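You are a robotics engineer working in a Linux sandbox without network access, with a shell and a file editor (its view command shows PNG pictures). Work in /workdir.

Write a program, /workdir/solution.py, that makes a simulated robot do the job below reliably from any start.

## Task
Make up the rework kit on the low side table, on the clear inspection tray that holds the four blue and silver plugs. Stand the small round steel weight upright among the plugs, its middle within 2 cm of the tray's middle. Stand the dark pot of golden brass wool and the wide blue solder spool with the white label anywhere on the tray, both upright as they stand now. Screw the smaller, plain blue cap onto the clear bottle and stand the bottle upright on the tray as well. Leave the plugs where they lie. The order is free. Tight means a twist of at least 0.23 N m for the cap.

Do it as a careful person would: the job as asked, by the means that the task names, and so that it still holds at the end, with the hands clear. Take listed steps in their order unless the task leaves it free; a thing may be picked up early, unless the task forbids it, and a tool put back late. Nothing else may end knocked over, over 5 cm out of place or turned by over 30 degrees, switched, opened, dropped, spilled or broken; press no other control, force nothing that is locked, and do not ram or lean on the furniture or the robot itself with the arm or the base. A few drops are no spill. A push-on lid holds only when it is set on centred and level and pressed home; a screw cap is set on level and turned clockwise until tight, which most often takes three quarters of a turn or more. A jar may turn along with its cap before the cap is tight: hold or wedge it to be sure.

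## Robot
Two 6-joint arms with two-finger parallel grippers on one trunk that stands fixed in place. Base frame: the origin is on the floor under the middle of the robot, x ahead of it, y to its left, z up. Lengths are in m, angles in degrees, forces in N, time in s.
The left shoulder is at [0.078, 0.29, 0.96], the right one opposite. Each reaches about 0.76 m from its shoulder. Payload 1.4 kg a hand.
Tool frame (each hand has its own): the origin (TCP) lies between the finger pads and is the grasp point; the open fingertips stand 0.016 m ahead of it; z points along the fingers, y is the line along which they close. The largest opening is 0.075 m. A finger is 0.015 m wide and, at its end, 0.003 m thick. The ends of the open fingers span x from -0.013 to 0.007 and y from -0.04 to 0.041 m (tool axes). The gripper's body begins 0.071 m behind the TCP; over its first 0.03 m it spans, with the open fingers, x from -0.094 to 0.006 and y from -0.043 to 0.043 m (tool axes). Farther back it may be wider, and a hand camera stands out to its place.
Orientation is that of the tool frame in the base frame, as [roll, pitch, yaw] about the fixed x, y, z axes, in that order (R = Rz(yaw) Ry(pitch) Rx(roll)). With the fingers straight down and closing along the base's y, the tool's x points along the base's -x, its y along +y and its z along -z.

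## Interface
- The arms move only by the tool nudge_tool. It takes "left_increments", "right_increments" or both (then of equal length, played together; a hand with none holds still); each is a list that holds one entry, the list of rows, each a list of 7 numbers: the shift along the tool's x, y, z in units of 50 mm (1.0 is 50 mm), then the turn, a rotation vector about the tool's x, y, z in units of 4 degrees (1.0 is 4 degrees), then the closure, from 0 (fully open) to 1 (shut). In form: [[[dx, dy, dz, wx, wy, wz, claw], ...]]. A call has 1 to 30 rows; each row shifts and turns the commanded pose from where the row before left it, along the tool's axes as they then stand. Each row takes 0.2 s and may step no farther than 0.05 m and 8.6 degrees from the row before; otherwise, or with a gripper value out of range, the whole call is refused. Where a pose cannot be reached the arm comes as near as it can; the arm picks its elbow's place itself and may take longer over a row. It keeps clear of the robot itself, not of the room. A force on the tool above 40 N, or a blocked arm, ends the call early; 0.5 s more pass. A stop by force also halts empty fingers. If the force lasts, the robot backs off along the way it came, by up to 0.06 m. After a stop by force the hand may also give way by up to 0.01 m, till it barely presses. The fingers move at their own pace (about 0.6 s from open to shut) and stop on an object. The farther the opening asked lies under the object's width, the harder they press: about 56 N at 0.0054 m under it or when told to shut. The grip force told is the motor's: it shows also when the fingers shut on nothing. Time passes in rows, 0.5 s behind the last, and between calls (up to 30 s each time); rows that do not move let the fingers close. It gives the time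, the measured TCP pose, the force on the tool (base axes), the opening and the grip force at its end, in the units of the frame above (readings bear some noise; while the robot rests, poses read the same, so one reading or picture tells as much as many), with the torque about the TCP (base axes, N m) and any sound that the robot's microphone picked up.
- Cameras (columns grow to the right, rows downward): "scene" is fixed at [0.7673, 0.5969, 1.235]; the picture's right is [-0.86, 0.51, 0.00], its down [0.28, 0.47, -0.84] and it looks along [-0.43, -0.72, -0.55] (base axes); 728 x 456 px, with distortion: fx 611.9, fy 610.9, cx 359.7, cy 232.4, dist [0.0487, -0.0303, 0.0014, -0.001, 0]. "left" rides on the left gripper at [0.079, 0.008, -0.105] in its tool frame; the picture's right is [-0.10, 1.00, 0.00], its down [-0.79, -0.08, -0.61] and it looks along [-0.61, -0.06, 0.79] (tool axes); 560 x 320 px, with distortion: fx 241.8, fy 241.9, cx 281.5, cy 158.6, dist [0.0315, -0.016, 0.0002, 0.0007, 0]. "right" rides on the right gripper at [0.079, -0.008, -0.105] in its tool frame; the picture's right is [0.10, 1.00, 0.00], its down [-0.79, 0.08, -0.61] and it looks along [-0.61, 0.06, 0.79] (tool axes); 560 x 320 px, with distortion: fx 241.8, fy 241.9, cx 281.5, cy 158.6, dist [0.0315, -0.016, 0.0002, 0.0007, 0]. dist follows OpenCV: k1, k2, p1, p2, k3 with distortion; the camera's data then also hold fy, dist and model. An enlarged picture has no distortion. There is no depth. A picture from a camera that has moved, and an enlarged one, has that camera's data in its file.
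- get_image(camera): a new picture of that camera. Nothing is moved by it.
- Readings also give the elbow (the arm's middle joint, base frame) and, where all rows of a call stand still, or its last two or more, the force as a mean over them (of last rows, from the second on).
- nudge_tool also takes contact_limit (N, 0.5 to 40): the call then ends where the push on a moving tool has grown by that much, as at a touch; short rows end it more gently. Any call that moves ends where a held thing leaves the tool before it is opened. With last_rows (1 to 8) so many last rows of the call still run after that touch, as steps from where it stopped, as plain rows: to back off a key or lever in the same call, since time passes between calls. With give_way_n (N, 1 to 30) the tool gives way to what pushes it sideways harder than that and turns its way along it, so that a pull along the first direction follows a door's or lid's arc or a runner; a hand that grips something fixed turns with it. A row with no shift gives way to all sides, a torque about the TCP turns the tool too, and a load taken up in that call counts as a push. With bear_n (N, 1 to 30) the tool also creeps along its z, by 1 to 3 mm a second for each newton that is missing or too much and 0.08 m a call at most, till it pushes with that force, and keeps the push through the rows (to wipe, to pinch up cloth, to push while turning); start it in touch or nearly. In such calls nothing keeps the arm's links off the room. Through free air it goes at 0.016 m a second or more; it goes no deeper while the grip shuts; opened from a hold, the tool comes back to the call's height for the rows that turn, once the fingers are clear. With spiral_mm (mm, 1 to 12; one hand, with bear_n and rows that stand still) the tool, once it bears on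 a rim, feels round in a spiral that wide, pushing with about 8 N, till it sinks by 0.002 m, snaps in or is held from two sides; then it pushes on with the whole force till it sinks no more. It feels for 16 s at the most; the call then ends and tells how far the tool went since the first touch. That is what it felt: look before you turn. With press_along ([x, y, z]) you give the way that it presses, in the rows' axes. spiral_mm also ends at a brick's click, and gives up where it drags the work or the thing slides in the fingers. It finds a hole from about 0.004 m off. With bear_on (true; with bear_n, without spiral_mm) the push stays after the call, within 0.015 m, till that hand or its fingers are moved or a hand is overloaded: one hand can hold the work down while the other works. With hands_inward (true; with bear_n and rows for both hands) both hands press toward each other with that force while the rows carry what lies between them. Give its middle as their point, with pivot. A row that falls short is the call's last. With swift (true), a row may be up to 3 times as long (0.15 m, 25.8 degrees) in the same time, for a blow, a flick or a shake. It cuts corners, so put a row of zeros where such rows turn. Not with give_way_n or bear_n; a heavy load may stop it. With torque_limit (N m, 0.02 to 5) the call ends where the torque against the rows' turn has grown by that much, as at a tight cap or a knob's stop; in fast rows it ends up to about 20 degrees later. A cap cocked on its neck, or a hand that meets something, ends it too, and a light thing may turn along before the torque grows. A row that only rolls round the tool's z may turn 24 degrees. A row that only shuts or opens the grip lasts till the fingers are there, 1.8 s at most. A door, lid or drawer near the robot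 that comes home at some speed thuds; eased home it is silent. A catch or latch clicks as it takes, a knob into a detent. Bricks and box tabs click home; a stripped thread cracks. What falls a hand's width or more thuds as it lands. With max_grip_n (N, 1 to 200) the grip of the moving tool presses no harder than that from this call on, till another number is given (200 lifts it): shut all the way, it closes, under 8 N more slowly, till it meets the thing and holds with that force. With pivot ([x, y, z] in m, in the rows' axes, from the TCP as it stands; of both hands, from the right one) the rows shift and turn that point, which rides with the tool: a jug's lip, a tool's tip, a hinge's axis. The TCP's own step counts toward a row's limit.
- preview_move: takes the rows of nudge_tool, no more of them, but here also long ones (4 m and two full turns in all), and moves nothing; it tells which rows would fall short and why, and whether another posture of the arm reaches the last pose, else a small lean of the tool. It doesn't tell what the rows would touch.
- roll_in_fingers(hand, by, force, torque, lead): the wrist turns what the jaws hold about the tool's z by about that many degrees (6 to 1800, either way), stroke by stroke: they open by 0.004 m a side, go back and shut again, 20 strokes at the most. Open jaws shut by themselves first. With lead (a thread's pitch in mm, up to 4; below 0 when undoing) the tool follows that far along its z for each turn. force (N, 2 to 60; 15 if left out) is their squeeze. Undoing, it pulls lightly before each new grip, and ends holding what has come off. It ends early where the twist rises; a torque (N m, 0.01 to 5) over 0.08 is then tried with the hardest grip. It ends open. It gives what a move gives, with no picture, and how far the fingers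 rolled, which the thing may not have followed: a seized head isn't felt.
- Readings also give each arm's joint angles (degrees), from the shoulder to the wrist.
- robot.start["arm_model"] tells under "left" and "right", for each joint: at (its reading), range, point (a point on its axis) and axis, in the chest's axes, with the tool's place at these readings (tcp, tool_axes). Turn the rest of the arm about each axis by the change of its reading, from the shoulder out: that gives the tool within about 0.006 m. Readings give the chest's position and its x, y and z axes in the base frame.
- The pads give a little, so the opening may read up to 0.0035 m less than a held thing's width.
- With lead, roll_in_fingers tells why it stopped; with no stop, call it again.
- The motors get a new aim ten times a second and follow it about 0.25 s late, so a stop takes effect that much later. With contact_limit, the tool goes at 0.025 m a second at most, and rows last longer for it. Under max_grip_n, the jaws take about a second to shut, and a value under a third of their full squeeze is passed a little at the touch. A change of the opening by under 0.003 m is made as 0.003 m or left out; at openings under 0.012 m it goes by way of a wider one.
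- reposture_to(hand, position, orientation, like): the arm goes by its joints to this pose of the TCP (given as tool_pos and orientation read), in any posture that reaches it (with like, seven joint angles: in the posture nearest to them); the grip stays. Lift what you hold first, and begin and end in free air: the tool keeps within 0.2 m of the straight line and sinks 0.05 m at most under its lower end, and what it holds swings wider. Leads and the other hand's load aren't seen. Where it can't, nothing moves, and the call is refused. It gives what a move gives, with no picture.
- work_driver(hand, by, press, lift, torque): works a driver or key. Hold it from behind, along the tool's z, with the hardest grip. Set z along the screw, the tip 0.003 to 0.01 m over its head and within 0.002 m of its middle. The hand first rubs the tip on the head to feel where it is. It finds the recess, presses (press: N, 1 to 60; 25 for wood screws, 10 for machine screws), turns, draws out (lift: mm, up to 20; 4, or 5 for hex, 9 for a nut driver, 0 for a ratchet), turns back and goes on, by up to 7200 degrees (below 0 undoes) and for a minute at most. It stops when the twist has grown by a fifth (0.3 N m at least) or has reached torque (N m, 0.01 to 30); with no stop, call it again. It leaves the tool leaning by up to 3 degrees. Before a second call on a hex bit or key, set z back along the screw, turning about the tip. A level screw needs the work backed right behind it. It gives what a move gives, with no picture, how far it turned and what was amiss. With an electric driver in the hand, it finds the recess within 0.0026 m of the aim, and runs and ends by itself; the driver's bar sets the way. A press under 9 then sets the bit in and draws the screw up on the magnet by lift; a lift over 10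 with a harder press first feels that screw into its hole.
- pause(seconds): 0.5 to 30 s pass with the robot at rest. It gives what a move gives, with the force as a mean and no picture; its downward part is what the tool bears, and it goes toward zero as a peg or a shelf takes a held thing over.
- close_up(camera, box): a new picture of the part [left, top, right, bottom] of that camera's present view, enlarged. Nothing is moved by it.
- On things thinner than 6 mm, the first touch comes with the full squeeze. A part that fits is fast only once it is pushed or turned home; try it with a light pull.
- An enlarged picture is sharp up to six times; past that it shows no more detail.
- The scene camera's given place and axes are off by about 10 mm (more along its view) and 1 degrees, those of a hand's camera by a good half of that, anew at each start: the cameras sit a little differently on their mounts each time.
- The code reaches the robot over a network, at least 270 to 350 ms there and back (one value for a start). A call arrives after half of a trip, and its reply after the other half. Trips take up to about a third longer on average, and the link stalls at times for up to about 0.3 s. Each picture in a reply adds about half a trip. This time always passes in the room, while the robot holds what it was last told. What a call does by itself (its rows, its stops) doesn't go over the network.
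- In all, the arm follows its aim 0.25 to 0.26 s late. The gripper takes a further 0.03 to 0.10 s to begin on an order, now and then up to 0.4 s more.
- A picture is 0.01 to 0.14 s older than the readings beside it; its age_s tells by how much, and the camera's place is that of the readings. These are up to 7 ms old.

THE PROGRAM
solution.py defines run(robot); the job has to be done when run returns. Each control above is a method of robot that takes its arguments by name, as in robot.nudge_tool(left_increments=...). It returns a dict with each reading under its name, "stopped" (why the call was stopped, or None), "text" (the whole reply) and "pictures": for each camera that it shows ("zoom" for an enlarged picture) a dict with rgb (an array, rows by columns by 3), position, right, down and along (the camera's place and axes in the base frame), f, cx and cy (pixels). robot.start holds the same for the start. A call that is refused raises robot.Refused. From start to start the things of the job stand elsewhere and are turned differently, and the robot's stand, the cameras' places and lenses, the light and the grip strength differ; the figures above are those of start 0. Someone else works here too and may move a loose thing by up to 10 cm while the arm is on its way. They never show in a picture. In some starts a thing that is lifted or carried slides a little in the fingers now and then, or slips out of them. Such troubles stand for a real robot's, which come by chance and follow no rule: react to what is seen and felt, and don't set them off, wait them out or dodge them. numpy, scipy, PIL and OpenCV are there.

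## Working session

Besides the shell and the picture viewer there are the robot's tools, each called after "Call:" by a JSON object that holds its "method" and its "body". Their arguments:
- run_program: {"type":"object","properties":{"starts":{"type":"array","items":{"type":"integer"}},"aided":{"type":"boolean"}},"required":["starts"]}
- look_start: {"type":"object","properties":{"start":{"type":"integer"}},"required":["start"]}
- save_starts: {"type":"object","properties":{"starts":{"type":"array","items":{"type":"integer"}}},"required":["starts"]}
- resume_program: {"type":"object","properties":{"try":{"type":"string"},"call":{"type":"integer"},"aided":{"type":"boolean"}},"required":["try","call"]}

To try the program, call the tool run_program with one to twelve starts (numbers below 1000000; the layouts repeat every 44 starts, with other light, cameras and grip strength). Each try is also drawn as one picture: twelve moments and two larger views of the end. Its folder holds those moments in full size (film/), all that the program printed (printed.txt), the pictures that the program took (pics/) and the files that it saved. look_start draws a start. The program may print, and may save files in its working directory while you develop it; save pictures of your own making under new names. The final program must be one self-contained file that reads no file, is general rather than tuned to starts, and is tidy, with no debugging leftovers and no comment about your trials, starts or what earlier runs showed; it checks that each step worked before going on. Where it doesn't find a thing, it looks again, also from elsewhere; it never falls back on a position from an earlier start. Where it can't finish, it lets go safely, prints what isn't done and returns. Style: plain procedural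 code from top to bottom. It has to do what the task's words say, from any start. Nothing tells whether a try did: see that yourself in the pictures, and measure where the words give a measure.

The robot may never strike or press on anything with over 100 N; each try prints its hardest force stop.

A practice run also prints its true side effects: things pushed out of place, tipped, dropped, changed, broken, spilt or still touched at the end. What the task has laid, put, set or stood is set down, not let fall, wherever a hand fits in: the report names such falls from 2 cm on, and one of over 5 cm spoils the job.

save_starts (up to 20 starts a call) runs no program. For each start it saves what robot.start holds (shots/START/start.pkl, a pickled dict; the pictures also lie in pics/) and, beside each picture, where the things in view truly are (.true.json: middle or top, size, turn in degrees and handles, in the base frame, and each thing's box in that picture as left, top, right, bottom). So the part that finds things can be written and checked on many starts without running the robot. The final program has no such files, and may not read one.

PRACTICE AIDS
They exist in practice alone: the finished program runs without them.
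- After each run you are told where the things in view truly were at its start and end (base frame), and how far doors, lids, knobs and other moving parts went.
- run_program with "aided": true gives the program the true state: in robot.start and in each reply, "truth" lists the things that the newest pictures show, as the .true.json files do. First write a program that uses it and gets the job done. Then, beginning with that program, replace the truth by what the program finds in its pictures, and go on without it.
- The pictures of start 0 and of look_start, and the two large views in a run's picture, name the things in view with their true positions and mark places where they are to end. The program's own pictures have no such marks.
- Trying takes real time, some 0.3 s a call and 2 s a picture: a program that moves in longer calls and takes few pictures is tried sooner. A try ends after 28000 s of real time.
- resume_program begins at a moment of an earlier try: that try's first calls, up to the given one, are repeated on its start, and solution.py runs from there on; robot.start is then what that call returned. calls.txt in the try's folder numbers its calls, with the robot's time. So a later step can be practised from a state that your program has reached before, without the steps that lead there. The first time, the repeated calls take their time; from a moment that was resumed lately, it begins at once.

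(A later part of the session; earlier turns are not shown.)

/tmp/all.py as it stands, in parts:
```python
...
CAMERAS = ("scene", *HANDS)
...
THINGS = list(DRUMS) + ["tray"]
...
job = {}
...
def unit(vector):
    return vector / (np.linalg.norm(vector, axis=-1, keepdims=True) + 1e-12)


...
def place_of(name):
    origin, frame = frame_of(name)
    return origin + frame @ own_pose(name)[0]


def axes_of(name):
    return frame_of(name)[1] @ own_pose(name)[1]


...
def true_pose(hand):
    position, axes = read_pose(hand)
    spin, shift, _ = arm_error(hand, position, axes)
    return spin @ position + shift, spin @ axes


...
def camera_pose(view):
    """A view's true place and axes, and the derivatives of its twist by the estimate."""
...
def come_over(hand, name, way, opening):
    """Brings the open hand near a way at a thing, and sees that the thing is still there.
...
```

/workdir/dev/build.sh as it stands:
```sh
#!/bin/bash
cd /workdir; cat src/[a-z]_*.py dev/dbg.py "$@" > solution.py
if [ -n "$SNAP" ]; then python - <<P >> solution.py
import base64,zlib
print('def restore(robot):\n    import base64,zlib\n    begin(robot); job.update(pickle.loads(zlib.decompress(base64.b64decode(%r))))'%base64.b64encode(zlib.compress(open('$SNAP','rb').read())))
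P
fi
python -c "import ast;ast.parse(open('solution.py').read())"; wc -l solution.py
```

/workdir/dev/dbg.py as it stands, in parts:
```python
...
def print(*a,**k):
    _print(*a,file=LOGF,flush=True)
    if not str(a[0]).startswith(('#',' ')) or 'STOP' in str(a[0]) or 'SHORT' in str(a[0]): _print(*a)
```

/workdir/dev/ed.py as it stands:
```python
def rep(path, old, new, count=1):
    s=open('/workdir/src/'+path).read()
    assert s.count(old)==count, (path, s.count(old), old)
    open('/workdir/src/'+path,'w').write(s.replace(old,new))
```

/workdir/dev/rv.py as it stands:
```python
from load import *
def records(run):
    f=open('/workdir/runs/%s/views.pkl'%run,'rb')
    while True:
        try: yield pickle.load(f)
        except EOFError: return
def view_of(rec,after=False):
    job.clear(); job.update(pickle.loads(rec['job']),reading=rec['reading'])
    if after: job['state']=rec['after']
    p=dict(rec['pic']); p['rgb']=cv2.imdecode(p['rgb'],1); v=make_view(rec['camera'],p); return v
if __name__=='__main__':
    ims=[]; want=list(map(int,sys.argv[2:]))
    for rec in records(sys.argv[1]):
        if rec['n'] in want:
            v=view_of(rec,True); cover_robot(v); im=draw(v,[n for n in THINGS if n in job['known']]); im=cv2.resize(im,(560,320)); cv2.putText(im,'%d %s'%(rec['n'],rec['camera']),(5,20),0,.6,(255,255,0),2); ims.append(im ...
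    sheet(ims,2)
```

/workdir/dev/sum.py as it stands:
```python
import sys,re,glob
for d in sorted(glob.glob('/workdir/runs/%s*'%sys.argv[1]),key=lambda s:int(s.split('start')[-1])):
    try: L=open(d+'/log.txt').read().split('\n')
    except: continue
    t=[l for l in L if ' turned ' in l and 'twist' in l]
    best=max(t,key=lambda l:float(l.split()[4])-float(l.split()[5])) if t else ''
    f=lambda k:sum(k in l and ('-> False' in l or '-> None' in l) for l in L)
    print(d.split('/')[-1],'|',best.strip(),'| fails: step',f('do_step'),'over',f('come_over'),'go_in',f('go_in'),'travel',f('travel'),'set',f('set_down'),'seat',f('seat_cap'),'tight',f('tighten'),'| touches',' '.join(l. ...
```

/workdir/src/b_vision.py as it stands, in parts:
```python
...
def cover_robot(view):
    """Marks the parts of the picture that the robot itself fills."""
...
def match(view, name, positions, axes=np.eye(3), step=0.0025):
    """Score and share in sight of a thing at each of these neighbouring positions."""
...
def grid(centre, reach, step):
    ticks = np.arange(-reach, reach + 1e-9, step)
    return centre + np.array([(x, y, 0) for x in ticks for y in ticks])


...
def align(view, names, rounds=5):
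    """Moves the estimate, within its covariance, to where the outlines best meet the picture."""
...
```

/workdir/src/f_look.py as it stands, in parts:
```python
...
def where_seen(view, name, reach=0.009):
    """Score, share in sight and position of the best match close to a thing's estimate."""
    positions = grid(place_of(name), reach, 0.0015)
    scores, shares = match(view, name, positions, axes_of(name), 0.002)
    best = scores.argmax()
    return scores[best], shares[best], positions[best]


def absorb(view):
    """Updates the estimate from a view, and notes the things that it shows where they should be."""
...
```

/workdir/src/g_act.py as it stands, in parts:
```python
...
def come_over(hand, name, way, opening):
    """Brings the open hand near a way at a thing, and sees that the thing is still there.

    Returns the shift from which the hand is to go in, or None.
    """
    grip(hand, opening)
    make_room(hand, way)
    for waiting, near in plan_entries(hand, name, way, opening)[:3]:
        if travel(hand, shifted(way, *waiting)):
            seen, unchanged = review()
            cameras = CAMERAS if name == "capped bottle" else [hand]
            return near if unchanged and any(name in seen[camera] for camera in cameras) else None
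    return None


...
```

```bash
cd /workdir; python dev/sum.py 038 | cut -c1-230; echo; grep -n -B6 -A12 "not seen" runs/038_start103/log.txt | cut -c1-170; echo; grep "plan_carry\|do_step\|False\|None [0-9]*s *$" runs/038_start104/log.txt | grep -v "turn_stroke\|turned" | cut -c1-130
```

```text
038_start100 | #306   turned 436 twist 0.87 -0.70 False | fails: step 1 over 1 go_in 0 travel 0 set 0 seat 0 tight 0 | touches 0.2 0.8 -0.5 0.9 -5.0 0.1 | short 0 stop 0
038_start101 | #245   turned 414 twist 0.96 -0.78 False | fails: step 0 over 0 go_in 0 travel 0 set 0 seat 0 tight 0 | touches 0.3 -0.5 0.2 0.8 -4.7 1.7 | short 0 stop 0
038_start102 | #229   turned 433 twist 1.01 -0.81 False | fails: step 0 over 0 go_in 0 travel 0 set 0 seat 0 tight 0 | touches -0.9 -1.6 0.5 -6.9 -0.8 | short 0 stop 0
038_start103 | #233   turned 435 twist 0.93 -0.76 False | fails: step 1 over 1 go_in 0 travel 2 set 0 seat 0 tight 0 | touches -9.9 -0.7 0.8 -4.4 -5.3 | short 0 stop 0
038_start104 | #336   turned 433 twist 0.93 -0.80 False | fails: step 4 over 4 go_in 0 travel 0 set 0 seat 0 tight 0 | touches -0.5 0.2 0.7 0.5 -5.0 -1.0 | short 0 stop 0
038_start105 | #316   turned 433 twist 0.89 -0.79 False | fails: step 0 over 0 go_in 0 travel 0 set 0 seat 0 tight 0 | touches -1.3 5.2 4.8 -0.5 0.0 -5.1 -0.9 | short 0 stop 0
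038_start106 | #259   turned 435 twist 0.91 -0.73 False | fails: step 0 over 0 go_in 0 travel 0 set 0 seat 0 tight 0 | touches -0.7 0.4 0.4 1.9 -5.4 -0.6 | short 0 stop 0
038_start107 | #244   turned 434 twist 0.97 -0.84 False | fails: step 0 over 0 go_in 0 travel 0 set 0 seat 0 tight 0 | touches 2.8 -0.5 0.6 6.8 -5.0 -8.0 | short 1 stop 0
038_start108 | #271   turned 415 twist 0.78 -0.62 False | fails: step 1 over 0 go_in 0 travel 1 set 1 seat 0 tight 0 | touches -0.7 -1.4 2.1 -0.4 -5.0 -0.9 | short 0 stop 1
038_start109 | #283   turned 408 twist 0.99 -0.84 False | fails: step 0 over 0 go_in 0 travel 0 set 0 seat 0 tight 0 | touches -0.3 -0.9 0.4 1.1 -6.0 1.1 | short 0 stop 0
038_start110 | #251   turned 430 twist 1.00 -0.78 False | fails: step 1 over 0 go_in 0 travel 1 set 1 seat 0 tight 0 | touches -0.9 -0.6 0.6 6.9 -4.3 3.4 | short 0 stop 1
038_start111 | #268   turned 433 twist 0.91 -0.68 False | fails: step 0 over 0 go_in 0 travel 0 set 0 seat 0 tight 0 | touches -0.9 -0.9 -0.4 -5.2 -0.9 | short 0 stop 0

11-#9-9 find_lost() -> True 0s 
12-#0-9 survey() -> None 30s cap[-6 -7  0] spo[-7 -8  0] pot[-5 -7  0] wei[-4 -7  0] bot[-7 -6  0] tra[ -8 -10   0]
13-#9-9 plan_carry(weight) -> right [436.  23. 682.  40.  56.] None 0s 
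14-#10-11 travel(right [411.   2. 734.  40.  56.]) -> True 1s 
15-#14 search cap 3 views reach 0.12 -> 0.53 [ 393.2 -123.3  660. ] lean 0 0s
16-#14 search weight 3 views reach 0.12 -> 0.32 [489.7 -58.1 660. ] lean 0 0s
17:The weight is not seen where it was.
18-#11-14 review() -> False s:bpst l:cpt r:pt 1s cap[-7 -7  0] spo[-8 -9  0] pot[-5 -8  1] bot[-8 -7  0] tra[ -9 -11   0]
19-#9-14 come_over(right weight [436.  23. 682.  40.  56.]) -> None 2s 
20-#9-14 take_up(right weight [436.  23. 682.  40.  56.]) -> False 2s 
21-#9-14 do_step(weight) -> False 2s 
22-#14-15 travel(right [ 208. -152.  910.    4.   28.]) -> True 1s 
23-#16-19 review() -> True s:bcpst l:bcpst r:bcpst 1s cap[-7 -7  0] spo[-8 -9  0] pot[-5 -8  1] bot[-8 -7  0] tra[ -9 -11   0]
24-#22 search weight 3 views reach 0.36 -> 0.61 [489.7 -58.1 660. ] lean 0 2s
25-#19-22 find_lost() -> True 2s 
26-#22-22 plan_carry(weight) -> right [489. -60. 682. -31.  51.] None 1s 
27-#23-24 travel(right [463. -44. 734. -31.  51.]) -> True 1s 
28-#27 search cap 3 views reach 0.12 -> 0.59 [ 393.1 -123.7  660. ] lean 0 0s
29-#24-27 review() -> True s:bstw l:bpstw r:cstw 1s cap[-7 -8  0] spo[-8 -9  0] pot[-6 -8  1] wei[ -7 -10   0] bot[-9 -7  0] tra[ -9 -11   0]

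#9-9 plan_carry(weight) -> right [483.  24. 682.  11.  56.] None 1s 
#9-39 do_step(weight) -> True 6s 
#45-45 plan_carry(pot) -> left [415.  16. 682. -39.  40.] None 2s 
#45-74 do_step(pot) -> True 10s 
#79-79 plan_carry(spool) -> right [501. -71. 692.  39.  56.] None 1s 
#79-106 do_step(spool) -> True 7s 
#111-111 plan_carry(bottle) -> left [ 502. -216.  790.  -24.   66.] None 2s 
#111-117 come_over(left bottle [ 502. -216.  790.  -24.   66.]) -> None 2s 
#111-117 take_up(left bottle [ 502. -216.  790.  -24.   66.]) -> False 2s 
#111-117 do_step(cap) -> False 12s 
#123-123 plan_carry(bottle) -> right [ 502. -216.  790.  -16.   66.] None 2s 
#123-128 come_over(right bottle [ 502. -216.  790.  -16.   66.]) -> None 1s 
#123-128 take_up(right bottle [ 502. -216.  790.  -16.   66.]) -> False 1s 
#123-128 do_step(cap) -> False 11s 
#133-133 plan_carry(bottle) -> left [ 502. -216.  790.  -24.   72.] None 2s 
#133-139 come_over(left bottle [ 502. -216.  790.  -24.   72.]) -> None 2s 
#133-139 take_up(left bottle [ 502. -216.  790.  -24.   72.]) -> False 2s 
#133-139 do_step(cap) -> False 11s 
#145-145 plan_carry(bottle) -> right [ 502. -216.  790.  -16.   72.] None 2s 
#145-150 come_over(right bottle [ 502. -216.  790.  -16.   72.]) -> None 1s 
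#145-150 take_up(right bottle [ 502. -216.  790.  -16.   72.]) -> False 1s 
#145-150 do_step(cap) -> False 10s 
#155-155 plan_carry(bottle) -> left [ 502. -216.  790.  -38.   80.] None 2s 
#155-186 do_step(cap) -> True 16s 
#191-191 plan_carry(cap) -> right [401. -80. 681.  32.  51.] None 0s 
#191-222 do_step(cap) -> True 6s 
#227-343 do_step(cap) -> True 6s 
#348-348 plan_carry(capped bottle) -> left [449.  -4. 794. -38.  72.] None 1s 
#348-377 do_step(capped bottle) -> True 5s 
```

```bash
cd /workdir/dev; export OMP_NUM_THREADS=1 OPENBLAS_NUM_THREADS=1; sed -n '/#111-111 plan_carry/,/#155-186 do_step/p' ../runs/038_start104/log.txt | grep "review\|search" | cut -c1-170 | head -20; grep -E "^(11[5-7]|12[6-8]|13[7-9]|14[89]|150|159|16[01]) " ../runs/038_start104/scores.txt; python rv.py 038_start104 116 128 138 160
```

```text
#117 search weight 3 views reach 0.12 -> 0.62 [659.6 -70.8 670. ] lean 0 0s
#114-117 review() -> True s:bcpstw l: r:bcptw 1s cap[-4  0  0] spo[-5  2  0] pot[-5  0  0] wei[-5  1  0] bot[-4  1  0] tra[-5  1  0]
#120-123 review() -> True s:bcpstw l:bcpstw r:bcptw 1s cap[-4  0  0] spo[-5  2  0] pot[-5  0  0] wei[-5  1  0] bot[-4  1  0] tra[-6  2  0]
#128 search weight 3 views reach 0.12 -> 0.62 [659.5 -70.7 670. ] lean 0 0s
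#125-128 review() -> True s:bcpstw l:bcpstw r:w 1s cap[-4  0  0] spo[-5  2  0] pot[-5  0  0] wei[-6  1  0] bot[-4  1  0] tra[-6  2  0]
#133 search weight 3 views reach 0.12 -> 0.66 [659.4 -70.7 670. ] lean 0 0s
#130-133 review() -> True s:bcpstw l:bcpstw r:bcptw 1s cap[-4  0  0] spo[-5  2  0] pot[-5  0  0] wei[-6  1  0] bot[-4  1  0] tra[-6  2  0]
#139 search weight 3 views reach 0.12 -> 0.57 [659.4 -70.6 670. ] lean 0 0s
#136-139 review() -> True s:bcpstw l: r:bcptw 1s cap[-4  0  0] spo[-5  2  0] pot[-6  0  0] wei[-6  1  0] bot[-4  1  0] tra[-6  2  0]
#142-145 review() -> True s:bcpstw l:bcpstw r:bcptw 1s cap[-4  0  0] spo[-5  2  0] pot[-6  0  0] wei[-6  1  0] bot[-4  1  0] tra[-6  2  0]
#147-150 review() -> True s:bcpstw l:bcpstw r: 1s cap[-4  0  0] spo[-5  2  0] pot[-6  0  0] wei[-6  1  0] bot[-4  1  0] tra[-6  2  0]
#152-155 review() -> True s:bcpstw l:bcpstw r:bcptw 1s cap[-4  0  0] spo[-5  2  0] pot[-6  1  0] wei[-6  1  0] bot[-4  1  0] tra[-6  2  0]
#161 search weight 3 views reach 0.12 -> 0.57 [659.2 -70.6 670. ] lean 0 0s
#158-161 review() -> True s:bcpstw l:b r:bcptw 1s cap[-4  0  0] spo[-5  2  0] pot[-6  0  0] wei[-6  1  0] bot[-4  1  0] tra[-6  2  0]
#174 search weight 3 views reach 0.12 -> 0.58 [659.2 -70.5 670. ] lean 0 0s
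#171-174 review() -> True s:bcpstw l:b r:bcpstw 1s cap[-4  0  0] spo[-5  2  0] pot[-6  1  0] wei[-6  2  0] bot[-5 -1  1] tra[-6  2  0]
115 scene +cap:0.89/1.0 +spo:0.91/1.0 +pot:0.93/1.0 +wei:0.59/1.0 +bot:0.69/1.0 +tra:0.84/0.8
116 left -cap:0.00/0.0 -spo:0.00/0.0 -pot:0.00/0.0 -wei:0.00/0.0 -bot:0.27/0.5 -tra:0.00/0.0
117 right +cap:0.86/1.0 -spo:0.08/0.1 +pot:0.92/1.0 +wei:0.35/0.9 +bot:0.56/0.8 +tra:0.71/0.5
126 scene +cap:0.89/1.0 +spo:0.91/1.0 +pot:0.93/1.0 +wei:0.59/1.0 +bot:0.69/1.0 +tra:0.84/0.8
127 left +cap:0.89/1.0 +spo:0.78/1.0 +pot:0.78/0.6 +wei:0.32/1.0 +bot:0.51/1.0 +tra:0.72/0.5
128 right -cap:0.00/0.0 -spo:0.09/0.1 -pot:0.00/0.0 +wei:0.34/0.6 -bot:0.41/0.5 -tra:0.29/0.2
137 scene +cap:0.90/1.0 +spo:0.91/1.0 +pot:0.93/1.0 +wei:0.59/1.0 +bot:0.69/1.0 +tra:0.84/0.8
138 left -cap:0.00/0.0 -spo:0.00/0.0 -pot:0.00/0.0 -wei:0.00/0.0 -bot:0.33/0.5 -tra:0.00/0.0
139 right +cap:0.84/0.9 -spo:0.07/0.0 +pot:0.92/1.0 +wei:0.36/0.6 +bot:0.56/0.7 +tra:0.66/0.5
148 scene +cap:0.90/1.0 +spo:0.91/1.0 +pot:0.93/1.0 +wei:0.60/1.0 +bot:0.69/1.0 +tra:0.84/0.8
149 left +cap:0.88/1.0 +spo:0.79/1.0 +pot:0.79/0.6 +wei:0.40/1.0 +bot:0.53/1.0 +tra:0.69/0.5
150 right -cap:0.00/0.0 -spo:0.00/0.0 -pot:0.00/0.0 -wei:0.17/0.2 -bot:0.49/0.5 -tra:0.00/0.0
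159 scene +cap:0.89/1.0 +spo:0.91/1.0 +pot:0.93/1.0 +wei:0.59/1.0 +bot:0.69/1.0 +tra:0.83/0.8
160 left -cap:0.00/0.0 -spo:0.00/0.0 -pot:0.00/0.0 -wei:0.00/0.0 +bot:0.22/0.4 -tra:0.00/0.0
161 right +cap:0.85/1.0 -spo:0.14/0.1 +pot:0.91/1.0 +wei:0.37/0.7 +bot:0.52/0.7 +tra:0.65/0.4
```

View /tmp/a.png

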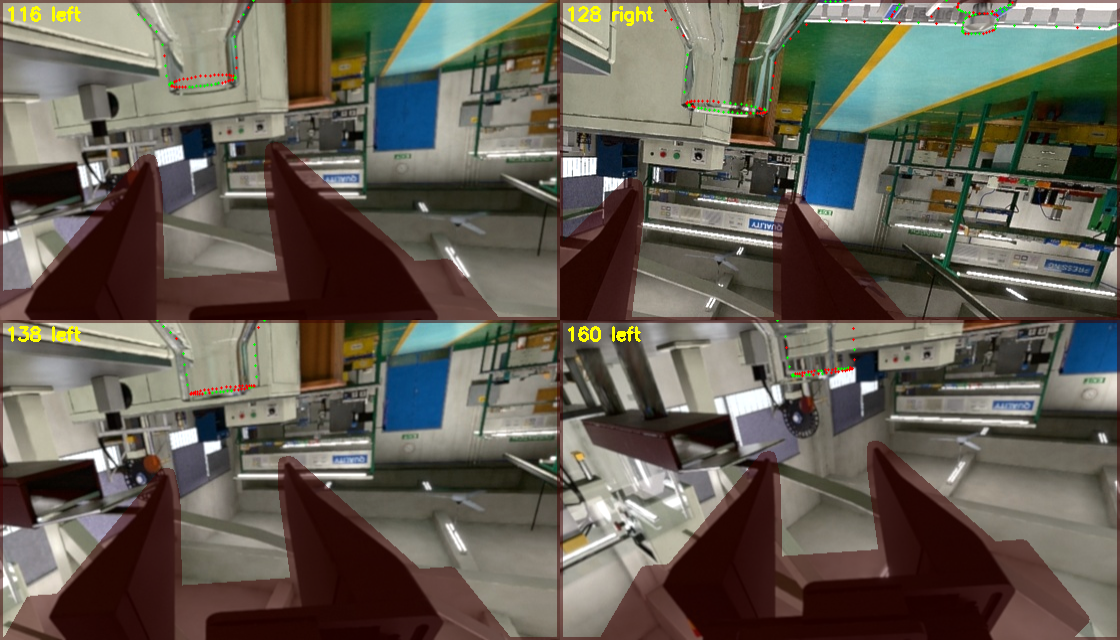

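```bash
cd /workdir/dev; export OMP_NUM_THREADS=1 OPENBLAS_NUM_THREADS=1; cat > q3.py <<'EOF'
from rv import *
for rec in records('038_start104'):
    if rec['n'] in (116,128,138,150,160):
        v=view_of(rec); cover_robot(v); name='bottle'
        s0=job['state'].copy()
        for tag in ('before','aligned'):
            if tag=='aligned': align(v,[n for n in THINGS if n in job['known']])
            s,sh,p=where_seen(v,name); eye=camera_pose(v)[0]
            here=match(v,name,grid(place_of(name),.003,.0015),axes_of(name),.002)[0].max()
            print(rec['n'],tag,'%.2f %.2f'%(s,sh),(p-place_of(name))*1e3,'side %.1f'%(1e3*np.linalg.norm(np.cross(p-place_of(name),unit(p-eye)))),'near %.2f'%here,end=' | ')
        print()
EOF
python q3.py; cd ..; grep -c "come_over.*-> None" runs/03[348]*/log.txt | grep -v ":0"; grep -h "come_over.*-> None" runs/03[348]*/log.txt | cut -c1-100
```

```text
116 before 0.27 0.50 [ 9.  -7.5  0. ] side 8.0 near 0.16 | 116 aligned 0.48 0.50 [ 9.  -4.5  0. ] side 6.5 near 0.47 | 
128 before 0.41 0.49 [ 9. -3.  0.] side 6.4 near 0.40 | 128 aligned 0.41 0.50 [ 7.5 -4.5  0. ] side 6.2 near 0.41 | 
138 before 0.33 0.48 [ 9. -3.  0.] side 6.0 near 0.29 | 138 aligned 0.63 0.49 [ 6. -9.  0.] side 7.9 near 0.62 | 
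150 before 0.49 0.48 [-9. -9.  0.] side 11.9 near 0.46 | 150 aligned 0.53 0.48 [-9. -9.  0.] side 11.9 near 0.51 | 
160 before 0.22 0.43 [-1.5  3.   0. ] side 2.4 near 0.22 | 160 aligned 0.22 0.43 [-3.   1.5  0. ] side 2.1 near 0.22 | 
runs/033_start16/log.txt:2
runs/033_start41/log.txt:1
runs/033_start5/log.txt:3
runs/034_start44/log.txt:1
runs/034_start54/log.txt:1
runs/038_start100/log.txt:1
runs/038_start103/log.txt:1
runs/038_start104/log.txt:4
#107-113 come_over(left bottle [ 503. -215.  790.  -24.   66.]) -> None 2s 
#119-124 come_over(right bottle [ 503. -215.  790.  -16.   66.]) -> None 1s 
#147-153 come_over(left bottle [ 449. -178.  790.  -51.   40.]) -> None 2s 
#9-14 come_over(left weight [407. -91. 682. -49.  40.]) -> None 3s 
#123-128 come_over(right bottle [ 710. -216.  791.    7.   46.]) -> None 2s 
#255-256 come_over(right capped bottle [ 516. -136.  800.  -11.    0.]) -> None 0s 
#112-117 come_over(right cap [350.  16. 681.  47.   0.]) -> None 2s 
#42-47 come_over(right pot [365.  87. 683.  51.  51.]) -> None 2s 
#149-154 come_over(right cap [531. -76. 681. 105.  51.]) -> None 2s 
#9-14 come_over(right weight [436.  23. 682.  40.  56.]) -> None 2s 
#111-117 come_over(left bottle [ 502. -216.  790.  -24.   66.]) -> None 2s 
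#123-128 come_over(right bottle [ 502. -216.  790.  -16.   66.]) -> None 1s 
#133-139 come_over(left bottle [ 502. -216.  790.  -24.   72.]) -> None 2s 
#145-150 come_over(right bottle [ 502. -216.  790.  -16.   72.]) -> None 1s 
```

```bash
cd /workdir/dev; export OMP_NUM_THREADS=1 OPENBLAS_NUM_THREADS=1; python - <<'EOF'
from ed import rep
rep('f_look.py','''    """Score, share in sight and position of the best match close to a thing's estimate."""
    positions = grid(place_of(name), reach, 0.0015)
    scores, shares = match(view, name, positions, axes_of(name), 0.002)
    best = scores.argmax()
''','''    """Score, share in sight and position of the best match close to a thing's estimate; of like ones the nearest."""
    positions = grid(place_of(name), reach, 0.0015)
    scores, shares = match(view, name, positions, axes_of(name), 0.002)
    best = (scores - 6 * np.linalg.norm(positions - place_of(name), axis=1)).argmax()
''')
rep('g_act.py','''            cameras = CAMERAS if name == "capped bottle" else [hand]
            return near if unchanged and any(name in seen[camera] for camera in cameras) else None
''','''            # A hand's own camera may see little of a bottle's top, so there the other cameras may vouch for it.
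            witnesses = sum(name in names for names in seen.values())
            is_there = name in seen[hand] or witnesses >= {"bottle": 2, "capped bottle": 1}.get(name, len(CAMERAS))
            return near if unchanged and is_there else None
''')
EOF
cat > q4.py <<'EOF'
import load
from rv import *
G=load.__dict__; new=where_seen
def old(view,name,reach=.009):
    positions=grid(place_of(name),reach,.0015); scores,shares=match(view,name,positions,axes_of(name),.002); b=scores.argmax(); return scores[b],shares[b],positions[b]
for run in sys.argv[1:]:
    N=0; out=[]
    for rec in records(run):
        R=[]
        for f in (old,new):
            G['where_seen']=f; v=view_of(rec); absorb(v); R.append((set(v['seen']),{n:place_of(n) for n in job['known']},true_pose(v['camera'])[0] if v['camera']!='scene' else np.zeros(3)))
        N+=1
        if R[0][0]!=R[1][0]:
            d=max(np.linalg.norm((R[0][1][n]-R[0][2])-(R[1][1][n]-R[1][2])) for n in R[0][1])
            out.append('%d%s%s%s(%.1f)'%(rec['n'],rec['camera'][0],''.join('+'+n[:4] for n in R[1][0]-R[0][0]),''.join('-'+n[:4] for n in R[0][0]-R[1][0]),d*1e3))
    print(run,N,' '.join(out),flush=True)
EOF
(timeout 560 python q4.py 038_start104 038_start103 038_start100 038_start107 > /tmp/q4a.txt 2>&1 &) ; timeout 560 python q4.py 038_start105 038_start108 038_start110 038_start111 > /tmp/q4b.txt 2>&1; sleep 15; cat /tmp/q4a.txt /tmp/q4b.txt
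```

```text
038_start104 121 49l-bott(0.1) 52l+weig(0.0) 95r-bott(0.5) 116l+bott(3.8) 128r+bott(0.9) 138l+bott(3.2) 150r+bott(1.8) 196r+weig(0.1) 212r+bott(0.7) 236l+tray(0.1) 244l+tray(0.1) 368l-spoo(2.7)
038_start103 93 31r+tray(0.3) 62r+tray(0.1) 67r-pot(0.4) 76r+spoo(0.4) 139s+weig(0.0) 250l+capp(1.9)
038_start100 103 15r+tray(0.1) 44l+bott(0.1) 62r+tray(0.1) 125r+bott(0.3) 133r+bott(0.8) 158l-weig(0.0) 179l+bott(3.0) 215l+spoo(0.3) 216r+capp(1.3)
038_start107 90 3l+tray(0.7) 64r-spoo(0.8) 182l+pot(0.6)
038_start105 101 27l+tray(0.7) 56l+tray(0.1) 63r-weig(0.1) 201r-weig(0.0) 206r-pot(1.5) 220r+tray(0.2) 226l+pot(0.1) 345r+capp(0.4)
038_start108 108 30l+tray(1.3) 61r+weig(0.1) 88r+tray(0.0) 110r+tray(0.0) 133s+pot(0.0) 135r+tray(0.1) 173r+tray(0.1) 175r+tray(0.1) 185r+bott(0.1)
038_start110 101 15l-cap(0.0) 31r+tray(1.8) 96l+weig(0.5) 186l+capp(0.7) 187r+tray(0.5) 312l+capp(0.6)
038_start111 84 103r+weig(0.0) 140r+bott(0.4) 156r+weig(0.1) 299r+weig(0.0) 301l+capp(0.4) 303l+capp(0.3) 319r+weig(0.1)
```

```bash
cd /workdir; grep -h " touch " runs/038_start103/log.txt runs/038_start107/log.txt runs/038_start105/log.txt runs/038_start110/log.txt | cut -c1-150; sed -n '/#255-256/,+14p' runs/033_start*/log.txt | head -0; grep -l "#255-256 come_over" runs/03[348]*/log.txt
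```

```text
#50 touch -9.9 8.0 weight est [7.  2.3 0.1] true [ 8.  3. 10.] F [-7.3, -3.0, 3.9]
#84 touch -0.7 7.2 pot est [-65.7 -83.4   3.5] true [-66.  -82.    4.5] F [-7.1, -3.3, 3.5]
#117 touch 0.8 8.8 spool est [-44.4  99.7   4.7] true [-48. 100.   4.] F [-8.0, -3.3, 3.4]
#153 touch -4.4 1.0 cap est [  9.    2.5 121.1] true [  0.   0. 123.] F [-1.2, -1.4, 0.6]
#280 touch -5.3 8.4 capped bottle est [58.8 94.7 -1.3] true [55. 94.  5.] F [-16.4, 6.7, 3.7]
#37 touch 2.8 8.7 weight est [ 7.7  2.1 13.8] true [ 5.  2. 12.] F [-6.4, -2.3, 1.2]
#73 touch -0.5 7.9 pot est [-47.5 -96.9   3.7] true [-50.  -98.    4.5] F [-3.6, -1.6, 1.0]
#109 touch 0.6 9.4 spool est [-47.1  92.9   4.7] true [-46.  97.   5.] F [-5.5, 1.8, 2.6]
#148 touch 6.8 14.1 cap est [  2.8   1.7 132.3] true [  2.   2. 136.] F [-1.4, -1.0, 15.1]
#164 touch -5.0 0.0 cap est [ -6.7  -2.8 120.5] true [  0.   0. 121.] F [-3.0, -1.3, 0.9]
#287 touch -8.0 8.7 capped bottle est [55.4 96.8 -4.2] true [57. 99.  4.] F [-9.9, 3.5, 2.4]
#36 touch -1.3 8.9 weight est [ 4.7 -4.   8.7] true [-1. -4. 11.] F [-12.0, 6.7, 5.0]
#74 touch 5.2 14.2 pot est [ 49.9 109.2   9.1] true [ 46.  111.    5.5] F [-15.4, 1.5, 7.4]
#87 touch 4.8 14.3 pot est [ 49.7 109.    8.7] true [ 48.  110.    7.5] F [-9.7, -0.3, 4.4]
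#120 touch -0.5 8.6 spool est [-48.2 -99.    3.5] true [-50. -99.   5.] F [-12.7, 9.1, 4.7]
#155 touch 0.0 8.2 bottle est [-178.2   88.5    0.1] true [-183.   87.    1.] F [-2.4, 1.7, 4.2]
#194 touch -5.1 0.0 cap est [  2.5  -7.3 120.4] true [  0.   0. 123.] F [3.0, -2.0, -0.1]
#355 touch -0.9 7.5 capped bottle est [-41.8  98.3   3. ] true [-48.  99.   5.] F [-4.8, 0.7, 1.4]
#39 touch -0.9 8.5 weight est [4.4 1.6 9.1] true [ 4.  1. 11.] F [-8.2, -4.2, 6.0]
#74 touch -0.6 7.7 pot est [54.3 98.1  3.4] true [ 51.  100.    4.5] F [-12.7, 2.2, 4.0]
#107 touch 0.6 8.0 spool est [ -44.3 -101.2    4.5] true [ -46. -102.    4.] F [0.7, -1.2, -1.5]
#145 touch 6.9 16.3 cap est [  8.6   2.7 132.4] true [ -1.   1. 136.] F [-2.7, -1.0, 11.8]
#161 touch -4.3 1.4 cap est [ -4.3  -2.1 121.2] true [  0.   0. 122.] F [-0.7, 0.0, 1.1]
#321 touch 3.4 7.7 capped bottle est [-50.7  94.8   7.4] true [-53.  95.   4.] F [0.8, 0.0, 1.8]
runs/033_start5/log.txt
```

```bash
cd /workdir; grep -n '.\{121,\}' src/*.py; dev/build.sh
```

```text
2233 solution.py
```

Call:
{"method": "run_program", "body": {"starts": [112,113,114,115,116,117,118,119,120,121,122,123], "aided": true}}

```text
start 112: the program ran to its end; ended at 742 s after 369 calls; force stops 0; side effects: none; picture: runs/039_start112/film.png
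truly, at the start (base frame, m): test weight middle [0.332, -0.103, 0.682], turned -76.0 degrees; parts tray middle [0.621, 0.03, 0.668], turned 135.0 degrees; brass wool pot middle [0.469, -0.049, 0.678], turned -134.0 degrees; solder spool middle [0.525, -0.101, 0.68], turned -135.0 degrees; brine bottle middle [0.51, -0.24, 0.728], turned 168.0 degrees; data plug middle [0.554, 0.019, 0.674], turned -135.0 degrees; cap middle [0.437, -0.154, 0.673], turned 135.0 degrees; data plug middle [0.631, 0.097, 0.674], turned -135.0 degrees; data plug middle [0.61, -0.037, 0.674], turned -135.0 degrees; data plug middle [0.688, 0.04, 0.674], turned -135.0 degrees
truly, at the end (base frame, m): test weight middle [0.624, 0.03, 0.692], turned -92.0 degrees; parts tray middle [0.621, 0.03, 0.668], turned 135.0 degrees; brass wool pot middle [0.594, 0.134, 0.682], turned -123.0 degrees; solder spool middle [0.52, 0.061, 0.684], turned -120.0 degrees; brine bottle middle [0.649, -0.074, 0.732], turned -177.0 degrees
The weight has moved.
#33 STOP stopped in row 4 (left hand): the held thing left the tool; the commanded pose is now the measured one
The weight has slipped out of the left hand.
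#93 STOP stopped in row 6 (left hand): the held thing left the tool; the commanded pose is now the measured one
The spool has slipped out of the left hand.
#186 SHORT left  row 3 (row 3: the arm is stretched; short by 0.003 m and 2.0 degrees)
#190 SHORT left  row 1 (row 1: the arm is stretched; short by 0.004 m and 1.0 degrees)
#191 SHORT left  row 1 (row 1: the arm is stretched; short by 0.005 m and 1.0 degrees)
#192 SHORT left  row 1 (row 1: the arm is stretched; short by 0.004 m and 1.0 degrees)
#193 SHORT left  row 1 (row 1: the arm is stretched; short by 0.004 m and 1.0 degrees)
The cap binds at over 0.5 N m after 465 degrees.
#286 SHORT right row 1 (row 1: the arm can't take that pose from this posture; short by 0.0 m and 3.0 degrees)
#362 SHORT right row 1 (row 1: the arm can't take that pose from this posture; short by 0.0 m and 3.0 degrees)
The kit is made up.

start 113: the program ran to its end; ended at 574 s after 275 calls; force stops 0; side effects: none; picture: runs/039_start113/film.png
truly, at the start (base frame, m): test weight middle [0.392, 0.17, 0.682], turned 15.0 degrees; parts tray middle [0.64, 0.002, 0.668], turned 84.0 degrees; brass wool pot middle [0.422, 0.09, 0.678], turned 97.0 degrees; solder spool middle [0.459, -0.005, 0.68], turned 180.0 degrees; brine bottle middle [0.436, -0.11, 0.728], turned -14.0 degrees; cap middle [0.359, 0.02, 0.673], turned 90.0 degrees; data plug middle [0.589, 0.047, 0.674], turned 174.0 degrees; data plug middle [0.581, -0.032, 0.674], turned 174.0 degrees; data plug middle [0.699, 0.036, 0.674], turned 174.0 degrees; data plug middle [0.691, -0.043, 0.674], turned 174.0 degrees
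truly, at the end (base frame, m): test weight middle [0.64, 0.003, 0.692], turned -5.0 degrees; parts tray middle [0.64, 0.002, 0.668], turned 84.0 degrees; brass wool pot middle [0.581, -0.09, 0.682], turned 91.0 degrees; solder spool middle [0.6, 0.108, 0.684], turned -143.0 degrees; brine bottle middle [0.704, 0.09, 0.732], turned 12.0 degrees
truly, parts that move: inspection machine take-up spool turns from 0 (shut) to 360 (open) degrees: 0 at the start, 0 to 0 on the way, 0 at the end
The cap binds at over 0.5 N m after 436 degrees.
The kit is made up.

start 114: the program ran to its end; ended at 679 s after 350 calls; force stops 0; side effects: none; picture: runs/039_start114/film.png
truly, at the start (base frame, m): test weight middle [0.438, 0.142, 0.682], turned 85.0 degrees; parts tray middle [0.61, 0.018, 0.668], turned 90.0 degrees; brass wool pot middle [0.356, 0.181, 0.678], turned 93.0 degrees; solder spool middle [0.45, -0.007, 0.68], turned 180.0 degrees; brine bottle middle [0.34, -0.109, 0.728], turned 155.0 degrees; cap middle [0.35, 0.018, 0.673], turned 90.0 degrees; data plug middle [0.555, -0.022, 0.674], turned 180.0 degrees; data plug middle [0.555, 0.058, 0.674], turned 180.0 degrees; inspection machine take-up spool middle [0.649, 0.03, 1.175], turned to 0.0 degrees (shut 0.0, open 360.0); data plug middle [0.665, -0.022, 0.674], turned -180.0 degrees
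truly, at the end (base frame, m): test weight middle [0.611, 0.015, 0.692], turned 79.0 degrees; parts tray middle [0.61, 0.018, 0.668], turned 90.0 degrees; brass wool pot middle [0.665, 0.121, 0.682], turned 100.0 degrees; solder spool middle [0.562, -0.083, 0.684], turned -179.0 degrees; brine bottle middle [0.563, 0.118, 0.732], turned 157.0 degrees; cap middle [0.563, 0.118, 0.792], turned 22.0 degrees
truly, parts that move: inspection machine take-up spool turns from 0 (shut) to 360 (open) degrees: 0 at the start, 0 to 0 on the way, 0 at the end
The bottle has moved.
The cap binds at over 0.5 N m after 437 degrees.
The kit is made up.

start 115: the program ran to its end; ended at 746 s after 338 calls; force stops 0; side effects: none; picture: runs/039_start115/film.png
truly, at the start (base frame, m): test weight middle [0.43, 0.184, 0.682], turned 81.0 degrees; parts tray middle [0.66, -0.006, 0.668], turned 81.0 degrees; brass wool pot middle [0.448, 0.082, 0.678], turned 9.0 degrees; solder spool middle [0.468, -0.002, 0.68], turned -11.0 degrees; brine bottle middle [0.472, -0.113, 0.728], turned 72.0 degrees; cap middle [0.373, 0.02, 0.673], turned 90.0 degrees; data plug middle [0.612, 0.042, 0.674], turned 171.0 degrees; data plug middle [0.6, -0.037, 0.674], turned 171.0 degrees
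truly, at the end (base frame, m): test weight middle [0.658, -0.006, 0.692], turned 73.0 degrees; parts tray middle [0.66, -0.006, 0.668], turned 81.0 degrees; brass wool pot middle [0.625, 0.101, 0.682], turned 70.0 degrees; solder spool middle [0.599, -0.097, 0.684], turned 78.0 degrees; brine bottle middle [0.727, 0.079, 0.732], turned 95.0 degrees
truly, parts that move: inspection machine take-up spool turns from 0 (shut) to 360 (open) degrees: 0 at the start, 0 to 0 on the way, 0 at the end
#25 STOP stopped in row 4 (right hand): the held thing left the tool; the commanded pose is now the measured one
The weight has slipped out of the right hand.
#83 SHORT left  row 1 (row 1: the arm is stretched; short by 0.007 m and 1.0 degrees)
The cap binds at over 0.5 N m after 437 degrees.
#331 SHORT left  row 1 (row 1: the arm is stretched; short by 0.0 m and 4.0 degrees)
The kit is made up.

start 116: the program ran to its end; ended at 683 s after 353 calls; force stops 0; side effects: none; picture: runs/039_start116/film.png
truly, at the start (base frame, m): test weight middle [0.4, 0.067, 0.682], turned 97.0 degrees; parts tray middle [0.633, 0.125, 0.668], turned 140.0 degrees; brass wool pot middle [0.489, -0.008, 0.678], turned -135.0 degrees; solder spool middle [0.549, -0.054, 0.68], turned -135.0 degrees; brine bottle middle [0.592, -0.155, 0.728], turned 43.0 degrees; cap middle [0.46, -0.107, 0.673], turned 135.0 degrees; inspection machine take-up spool middle [0.544, 0.233, 1.175], turned to 0.0 degrees (shut 0.0, open 360.0); data plug middle [0.567, 0.109, 0.674], turned -130.0 degrees; data plug middle [0.628, 0.057, 0.674], turned -130.0 degrees
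truly, at the end (base frame, m): test weight middle [0.631, 0.122, 0.692], turned 163.0 degrees; parts tray middle [0.633, 0.125, 0.668], turned 140.0 degrees; brass wool pot middle [0.679, 0.02, 0.682], turned -100.0 degrees; solder spool middle [0.595, 0.229, 0.684], turned -107.0 degrees; brine bottle middle [0.527, 0.15, 0.732], turned 84.0 degrees; cap middle [0.527, 0.15, 0.792], turned 50.0 degrees; inspection machine take-up spool middle [0.544, 0.233, 1.175], turned to 0.0 degrees (shut 0.0, open 360.0)
truly, parts that move: inspection machine take-up spool turns from 0 (shut) to 360 (open) degrees: 0 at the start, 0 to 0 on the way, 0 at the end
The cap binds at over 0.5 N m after 437 degrees.
The kit is made up.

start 117: the program ran to its end; ended at 598 s after 309 calls; force stops 0; side effects: none; picture: runs/039_start117/film.png
truly, at the start (base frame, m): test weight middle [0.449, 0.07, 0.682], turned 90.0 degrees; parts tray middle [0.617, -0.03, 0.668], turned 90.0 degrees; brass wool pot middle [0.358, 0.054, 0.678], turned -89.0 degrees; solder spool middle [0.457, -0.055, 0.68], turned 180.0 degrees; brine bottle middle [0.447, -0.14, 0.728], turned 90.0 degrees; cap middle [0.357, -0.03, 0.673], turned 90.0 degrees; data plug middle [0.562, -0.07, 0.674], turned 180.0 degrees; data plug middle [0.562, 0.01, 0.674], turned 180.0 degrees
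truly, at the end (base frame, m): test weight middle [0.611, -0.025, 0.692], turned 74.0 degrees; parts tray middle [0.617, -0.03, 0.668], turned 90.0 degrees; brass wool pot middle [0.567, -0.127, 0.682], turned 176.0 degrees; solder spool middle [0.568, 0.068, 0.684], turned -161.0 degrees; brine bottle middle [0.668, 0.067, 0.732], turned 116.0 degrees; data plug middle [0.562, -0.07, 0.674], turned -180.0 degrees
truly, parts that move: inspection machine take-up spool turns from 0 (shut) to 360 (open) degrees: 0 at the start, 0 to 0 on the way, 0 at the end
The cap binds at over 0.5 N m after 432 degrees.
The kit is made up.

start 118: the program ran to its end; ended at 546 s after 270 calls; force stops 0; side effects: none; picture: runs/039_start118/film.png
truly, at the start (base frame, m): test weight middle [0.398, -0.015, 0.682], turned 148.0 degrees; parts tray middle [0.66, -0.122, 0.668], turned 90.0 degrees; brass wool pot middle [0.499, 0.018, 0.678], turned 139.0 degrees; solder spool middle [0.5, -0.147, 0.68], turned 180.0 degrees; brine bottle middle [0.455, -0.259, 0.728], turned -13.0 degrees; cap middle [0.4, -0.122, 0.673], turned 90.0 degrees; data plug middle [0.605, -0.162, 0.674], turned 180.0 degrees; data plug middle [0.605, -0.082, 0.674], turned 180.0 degrees; data plug middle [0.715, -0.162, 0.674], turned -180.0 degrees
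truly, at the end (base frame, m): test weight middle [0.663, -0.122, 0.692], turned 84.0 degrees; parts tray middle [0.66, -0.122, 0.668], turned 90.0 degrees; brass wool pot middle [0.61, -0.024, 0.682], turned 117.0 degrees; solder spool middle [0.614, -0.222, 0.684], turned -164.0 degrees; brine bottle middle [0.715, -0.026, 0.732], turned 4.0 degrees; data plug middle [0.605, -0.162, 0.674], turned -180.0 degrees; data plug middle [0.605, -0.082, 0.674], turned -180.0 degrees
truly, parts that move: inspection machine take-up spool turns from 0 (shut) to 360 (open) degrees: 0 at the start, 0 to 0 on the way, 0 at the end
The cap binds at over 0.5 N m after 437 degrees.
The kit is made up.

start 119: the program ran to its end; ended at 610 s after 311 calls; force stops 0; side effects: none; picture: runs/039_start119/film.png
truly, at the start (base frame, m): test weight middle [0.408, 0.124, 0.682], turned -162.0 degrees; parts tray middle [0.669, -0.017, 0.668], turned 80.0 degrees; brass wool pot middle [0.405, 0.045, 0.678], turned 34.0 degrees; solder spool middle [0.486, -0.055, 0.68], turned 180.0 degrees; brine bottle middle [0.465, -0.163, 0.728], turned 102.0 degrees; cap middle [0.386, -0.03, 0.673], turned 90.0 degrees; data plug middle [0.621, 0.032, 0.674], turned 170.0 degrees; data plug middle [0.608, -0.047, 0.674], turned 170.0 degrees
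truly, at the end (base frame, m): test weight middle [0.67, -0.015, 0.692], turned -137.0 degrees; parts tray middle [0.669, -0.017, 0.668], turned 80.0 degrees; brass wool pot middle [0.638, 0.088, 0.682], turned 126.0 degrees; solder spool middle [0.604, -0.107, 0.684], turned -177.0 degrees; brine bottle middle [0.742, 0.069, 0.732], turned 127.0 degrees
truly, parts that move: inspection machine take-up spool turns from 0 (shut) to 360 (open) degrees: 0 at the start, 0 to 0 on the way, 0 at the end
The cap binds at over 0.5 N m after 437 degrees.
The kit is made up.

start 120: the program ran to its end; ended at 620 s after 227 calls; force stops 0; side effects: none; picture: runs/039_start120/film.png
truly, at the start (base frame, m): test weight middle [0.445, -0.038, 0.682], turned -91.0 degrees; parts tray middle [0.66, -0.169, 0.668], turned 90.0 degrees; brass wool pot middle [0.467, -0.116, 0.678], turned 4.0 degrees; solder spool middle [0.494, -0.202, 0.68], turned -3.0 degrees; brine bottle middle [0.42, -0.297, 0.728], turned 9.0 degrees; cap middle [0.4, -0.169, 0.673], turned 90.0 degrees; data plug middle [0.605, -0.209, 0.674], turned 180.0 degrees; data plug middle [0.605, -0.129, 0.674], turned 180.0 degrees
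truly, at the end (base frame, m): test weight middle [0.445, -0.038, 0.682], turned -91.0 degrees; parts tray middle [0.66, -0.169, 0.668], turned 90.0 degrees; brass wool pot middle [0.467, -0.116, 0.678], turned 4.0 degrees; solder spool middle [0.494, -0.202, 0.68], turned -3.0 degrees; brine bottle middle [0.42, -0.297, 0.728], turned 9.0 degrees; cap middle [0.4, -0.169, 0.673], turned 90.0 degrees; data plug middle [0.605, -0.209, 0.674], turned 180.0 degrees; data plug middle [0.605, -0.129, 0.674], turned 180.0 degrees
truly, parts that move: inspection machine take-up spool turns from 0 (shut) to 360 (open) degrees: 0 at the start, 0 to 0 on the way, 0 at the end
Not done: standing the weight among the plugs.
Not done: standing the pot on the tray.
Not done: standing the spool on the tray.
Not done: screwing the cap tight.
Not done: standing the bottle on the tray.

start 121: the program ran to its end; ended at 533 s after 270 calls; force stops 0; side effects: none; picture: runs/039_start121/film.png
truly, at the start (base frame, m): test weight middle [0.43, 0.037, 0.682], turned 2.0 degrees; parts tray middle [0.663, -0.03, 0.668], turned 90.0 degrees; brass wool pot middle [0.499, 0.042, 0.678], turned 28.0 degrees; solder spool middle [0.503, -0.055, 0.68], turned 180.0 degrees; brine bottle middle [0.357, -0.159, 0.728], turned 32.0 degrees; cap middle [0.403, -0.03, 0.673], turned 90.0 degrees; inspection machine take-up spool middle [0.649, 0.08, 1.175], turned to 0.0 degrees (shut 0.0, open 360.0); data plug middle [0.608, 0.01, 0.674], turned 180.0 degrees; data plug middle [0.608, -0.07, 0.674], turned 180.0 degrees
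truly, at the end (base frame, m): test weight middle [0.661, -0.026, 0.692], turned -20.0 degrees; parts tray middle [0.663, -0.03, 0.668], turned 90.0 degrees; brass wool pot middle [0.612, 0.066, 0.682], turned 3.0 degrees; solder spool middle [0.605, -0.131, 0.684], turned -180.0 degrees; brine bottle middle [0.719, 0.068, 0.732], turned 80.0 degrees
truly, parts that move: inspection machine take-up spool turns from 0 (shut) to 360 (open) degrees: 0 at the start, 0 to 0 on the way, 0 at the end
The cap binds at over 0.5 N m after 434 degrees.
The kit is made up.

start 122: the program ran to its end; ended at 573 s after 298 calls; force stops 0; side effects: none; picture: runs/039_start122/film.png
truly, at the start (base frame, m): test weight middle [0.486, 0.149, 0.682], turned 90.0 degrees; parts tray middle [0.66, -0.023, 0.668], turned 90.0 degrees; brass wool pot middle [0.417, 0.101, 0.678], turned 148.0 degrees; solder spool middle [0.49, -0.051, 0.68], turned -106.0 degrees; brine bottle middle [0.348, -0.126, 0.728], turned -100.0 degrees; cap middle [0.4, -0.023, 0.673], turned 90.0 degrees; data plug middle [0.605, -0.063, 0.674], turned -180.0 degrees; data plug middle [0.605, 0.017, 0.674], turned -180.0 degrees; data plug middle [0.715, -0.063, 0.674], turned -180.0 degrees; inspection machine take-up spool middle [0.699, -0.07, 1.175], turned to 0.0 degrees (shut 0.0, open 360.0); data plug middle [0.715, 0.017, 0.674], turned -180.0 degrees
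truly, at the end (base frame, m): test weight middle [0.665, -0.021, 0.692], turned 79.0 degrees; parts tray middle [0.66, -0.023, 0.668], turned 90.0 degrees; brass wool pot middle [0.612, 0.074, 0.682], turned 123.0 degrees; solder spool middle [0.609, -0.123, 0.684], turned -104.0 degrees; brine bottle middle [0.716, 0.073, 0.732], turned -67.0 degrees
truly, parts that move: inspection machine take-up spool turns from 0 (shut) to 360 (open) degrees: 0 at the start, 0 to 0 on the way, 0 at the end
The cap binds at over 0.5 N m after 439 degrees.
The kit is made up.

start 123: the program ran to its end; ended at 699 s after 348 calls; force stops 0; side effects: none; picture: runs/039_start123/film.png
truly, at the start (base frame, m): test weight middle [0.407, -0.118, 0.682], turned 14.0 degrees; parts tray middle [0.48, 0.161, 0.668], turned 180.0 degrees; brass wool pot middle [0.354, -0.024, 0.678], turned 128.0 degrees; solder spool middle [0.505, 0.001, 0.68], turned -90.0 degrees; brine bottle middle [0.601, -0.038, 0.728], turned -117.0 degrees; inspection machine take-up spool middle [0.37, 0.299, 1.175], turned to 0.0 degrees (shut 0.0, open 360.0); cap middle [0.48, -0.099, 0.673], turned 180.0 degrees; data plug middle [0.44, 0.106, 0.674], turned -90.0 degrees; data plug middle [0.44, 0.216, 0.674], turned -90.0 degrees; data plug middle [0.52, 0.106, 0.674], turned -90.0 degrees; data plug middle [0.52, 0.216, 0.674], turned -90.0 degrees
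truly, at the end (base frame, m): test weight middle [0.483, 0.166, 0.692], turned 34.0 degrees; parts tray middle [0.48, 0.161, 0.668], turned 180.0 degrees; brass wool pot middle [0.384, 0.216, 0.682], turned 119.0 degrees; solder spool middle [0.584, 0.112, 0.684], turned -86.0 degrees; brine bottle middle [0.381, 0.111, 0.732], turned -91.0 degrees; inspection machine take-up spool middle [0.37, 0.299, 1.175], turned to 0.0 degrees (shut 0.0, open 360.0); cap middle [0.381, 0.111, 0.792], turned 145.0 degrees; data plug middle [0.44, 0.216, 0.674], turned -90.0 degrees; data plug middle [0.52, 0.216, 0.674], turned -90.0 degrees; data plug middle [0.44, 0.106, 0.674], turned -90.0 degrees
truly, parts that move: inspection machine take-up spool turns from 0 (shut) to 360 (open) degrees: 0 at the start, 0 to 0 on the way, 0 at the end
The cap binds at over 0.5 N m after 434 degrees.
The kit is made up.
```

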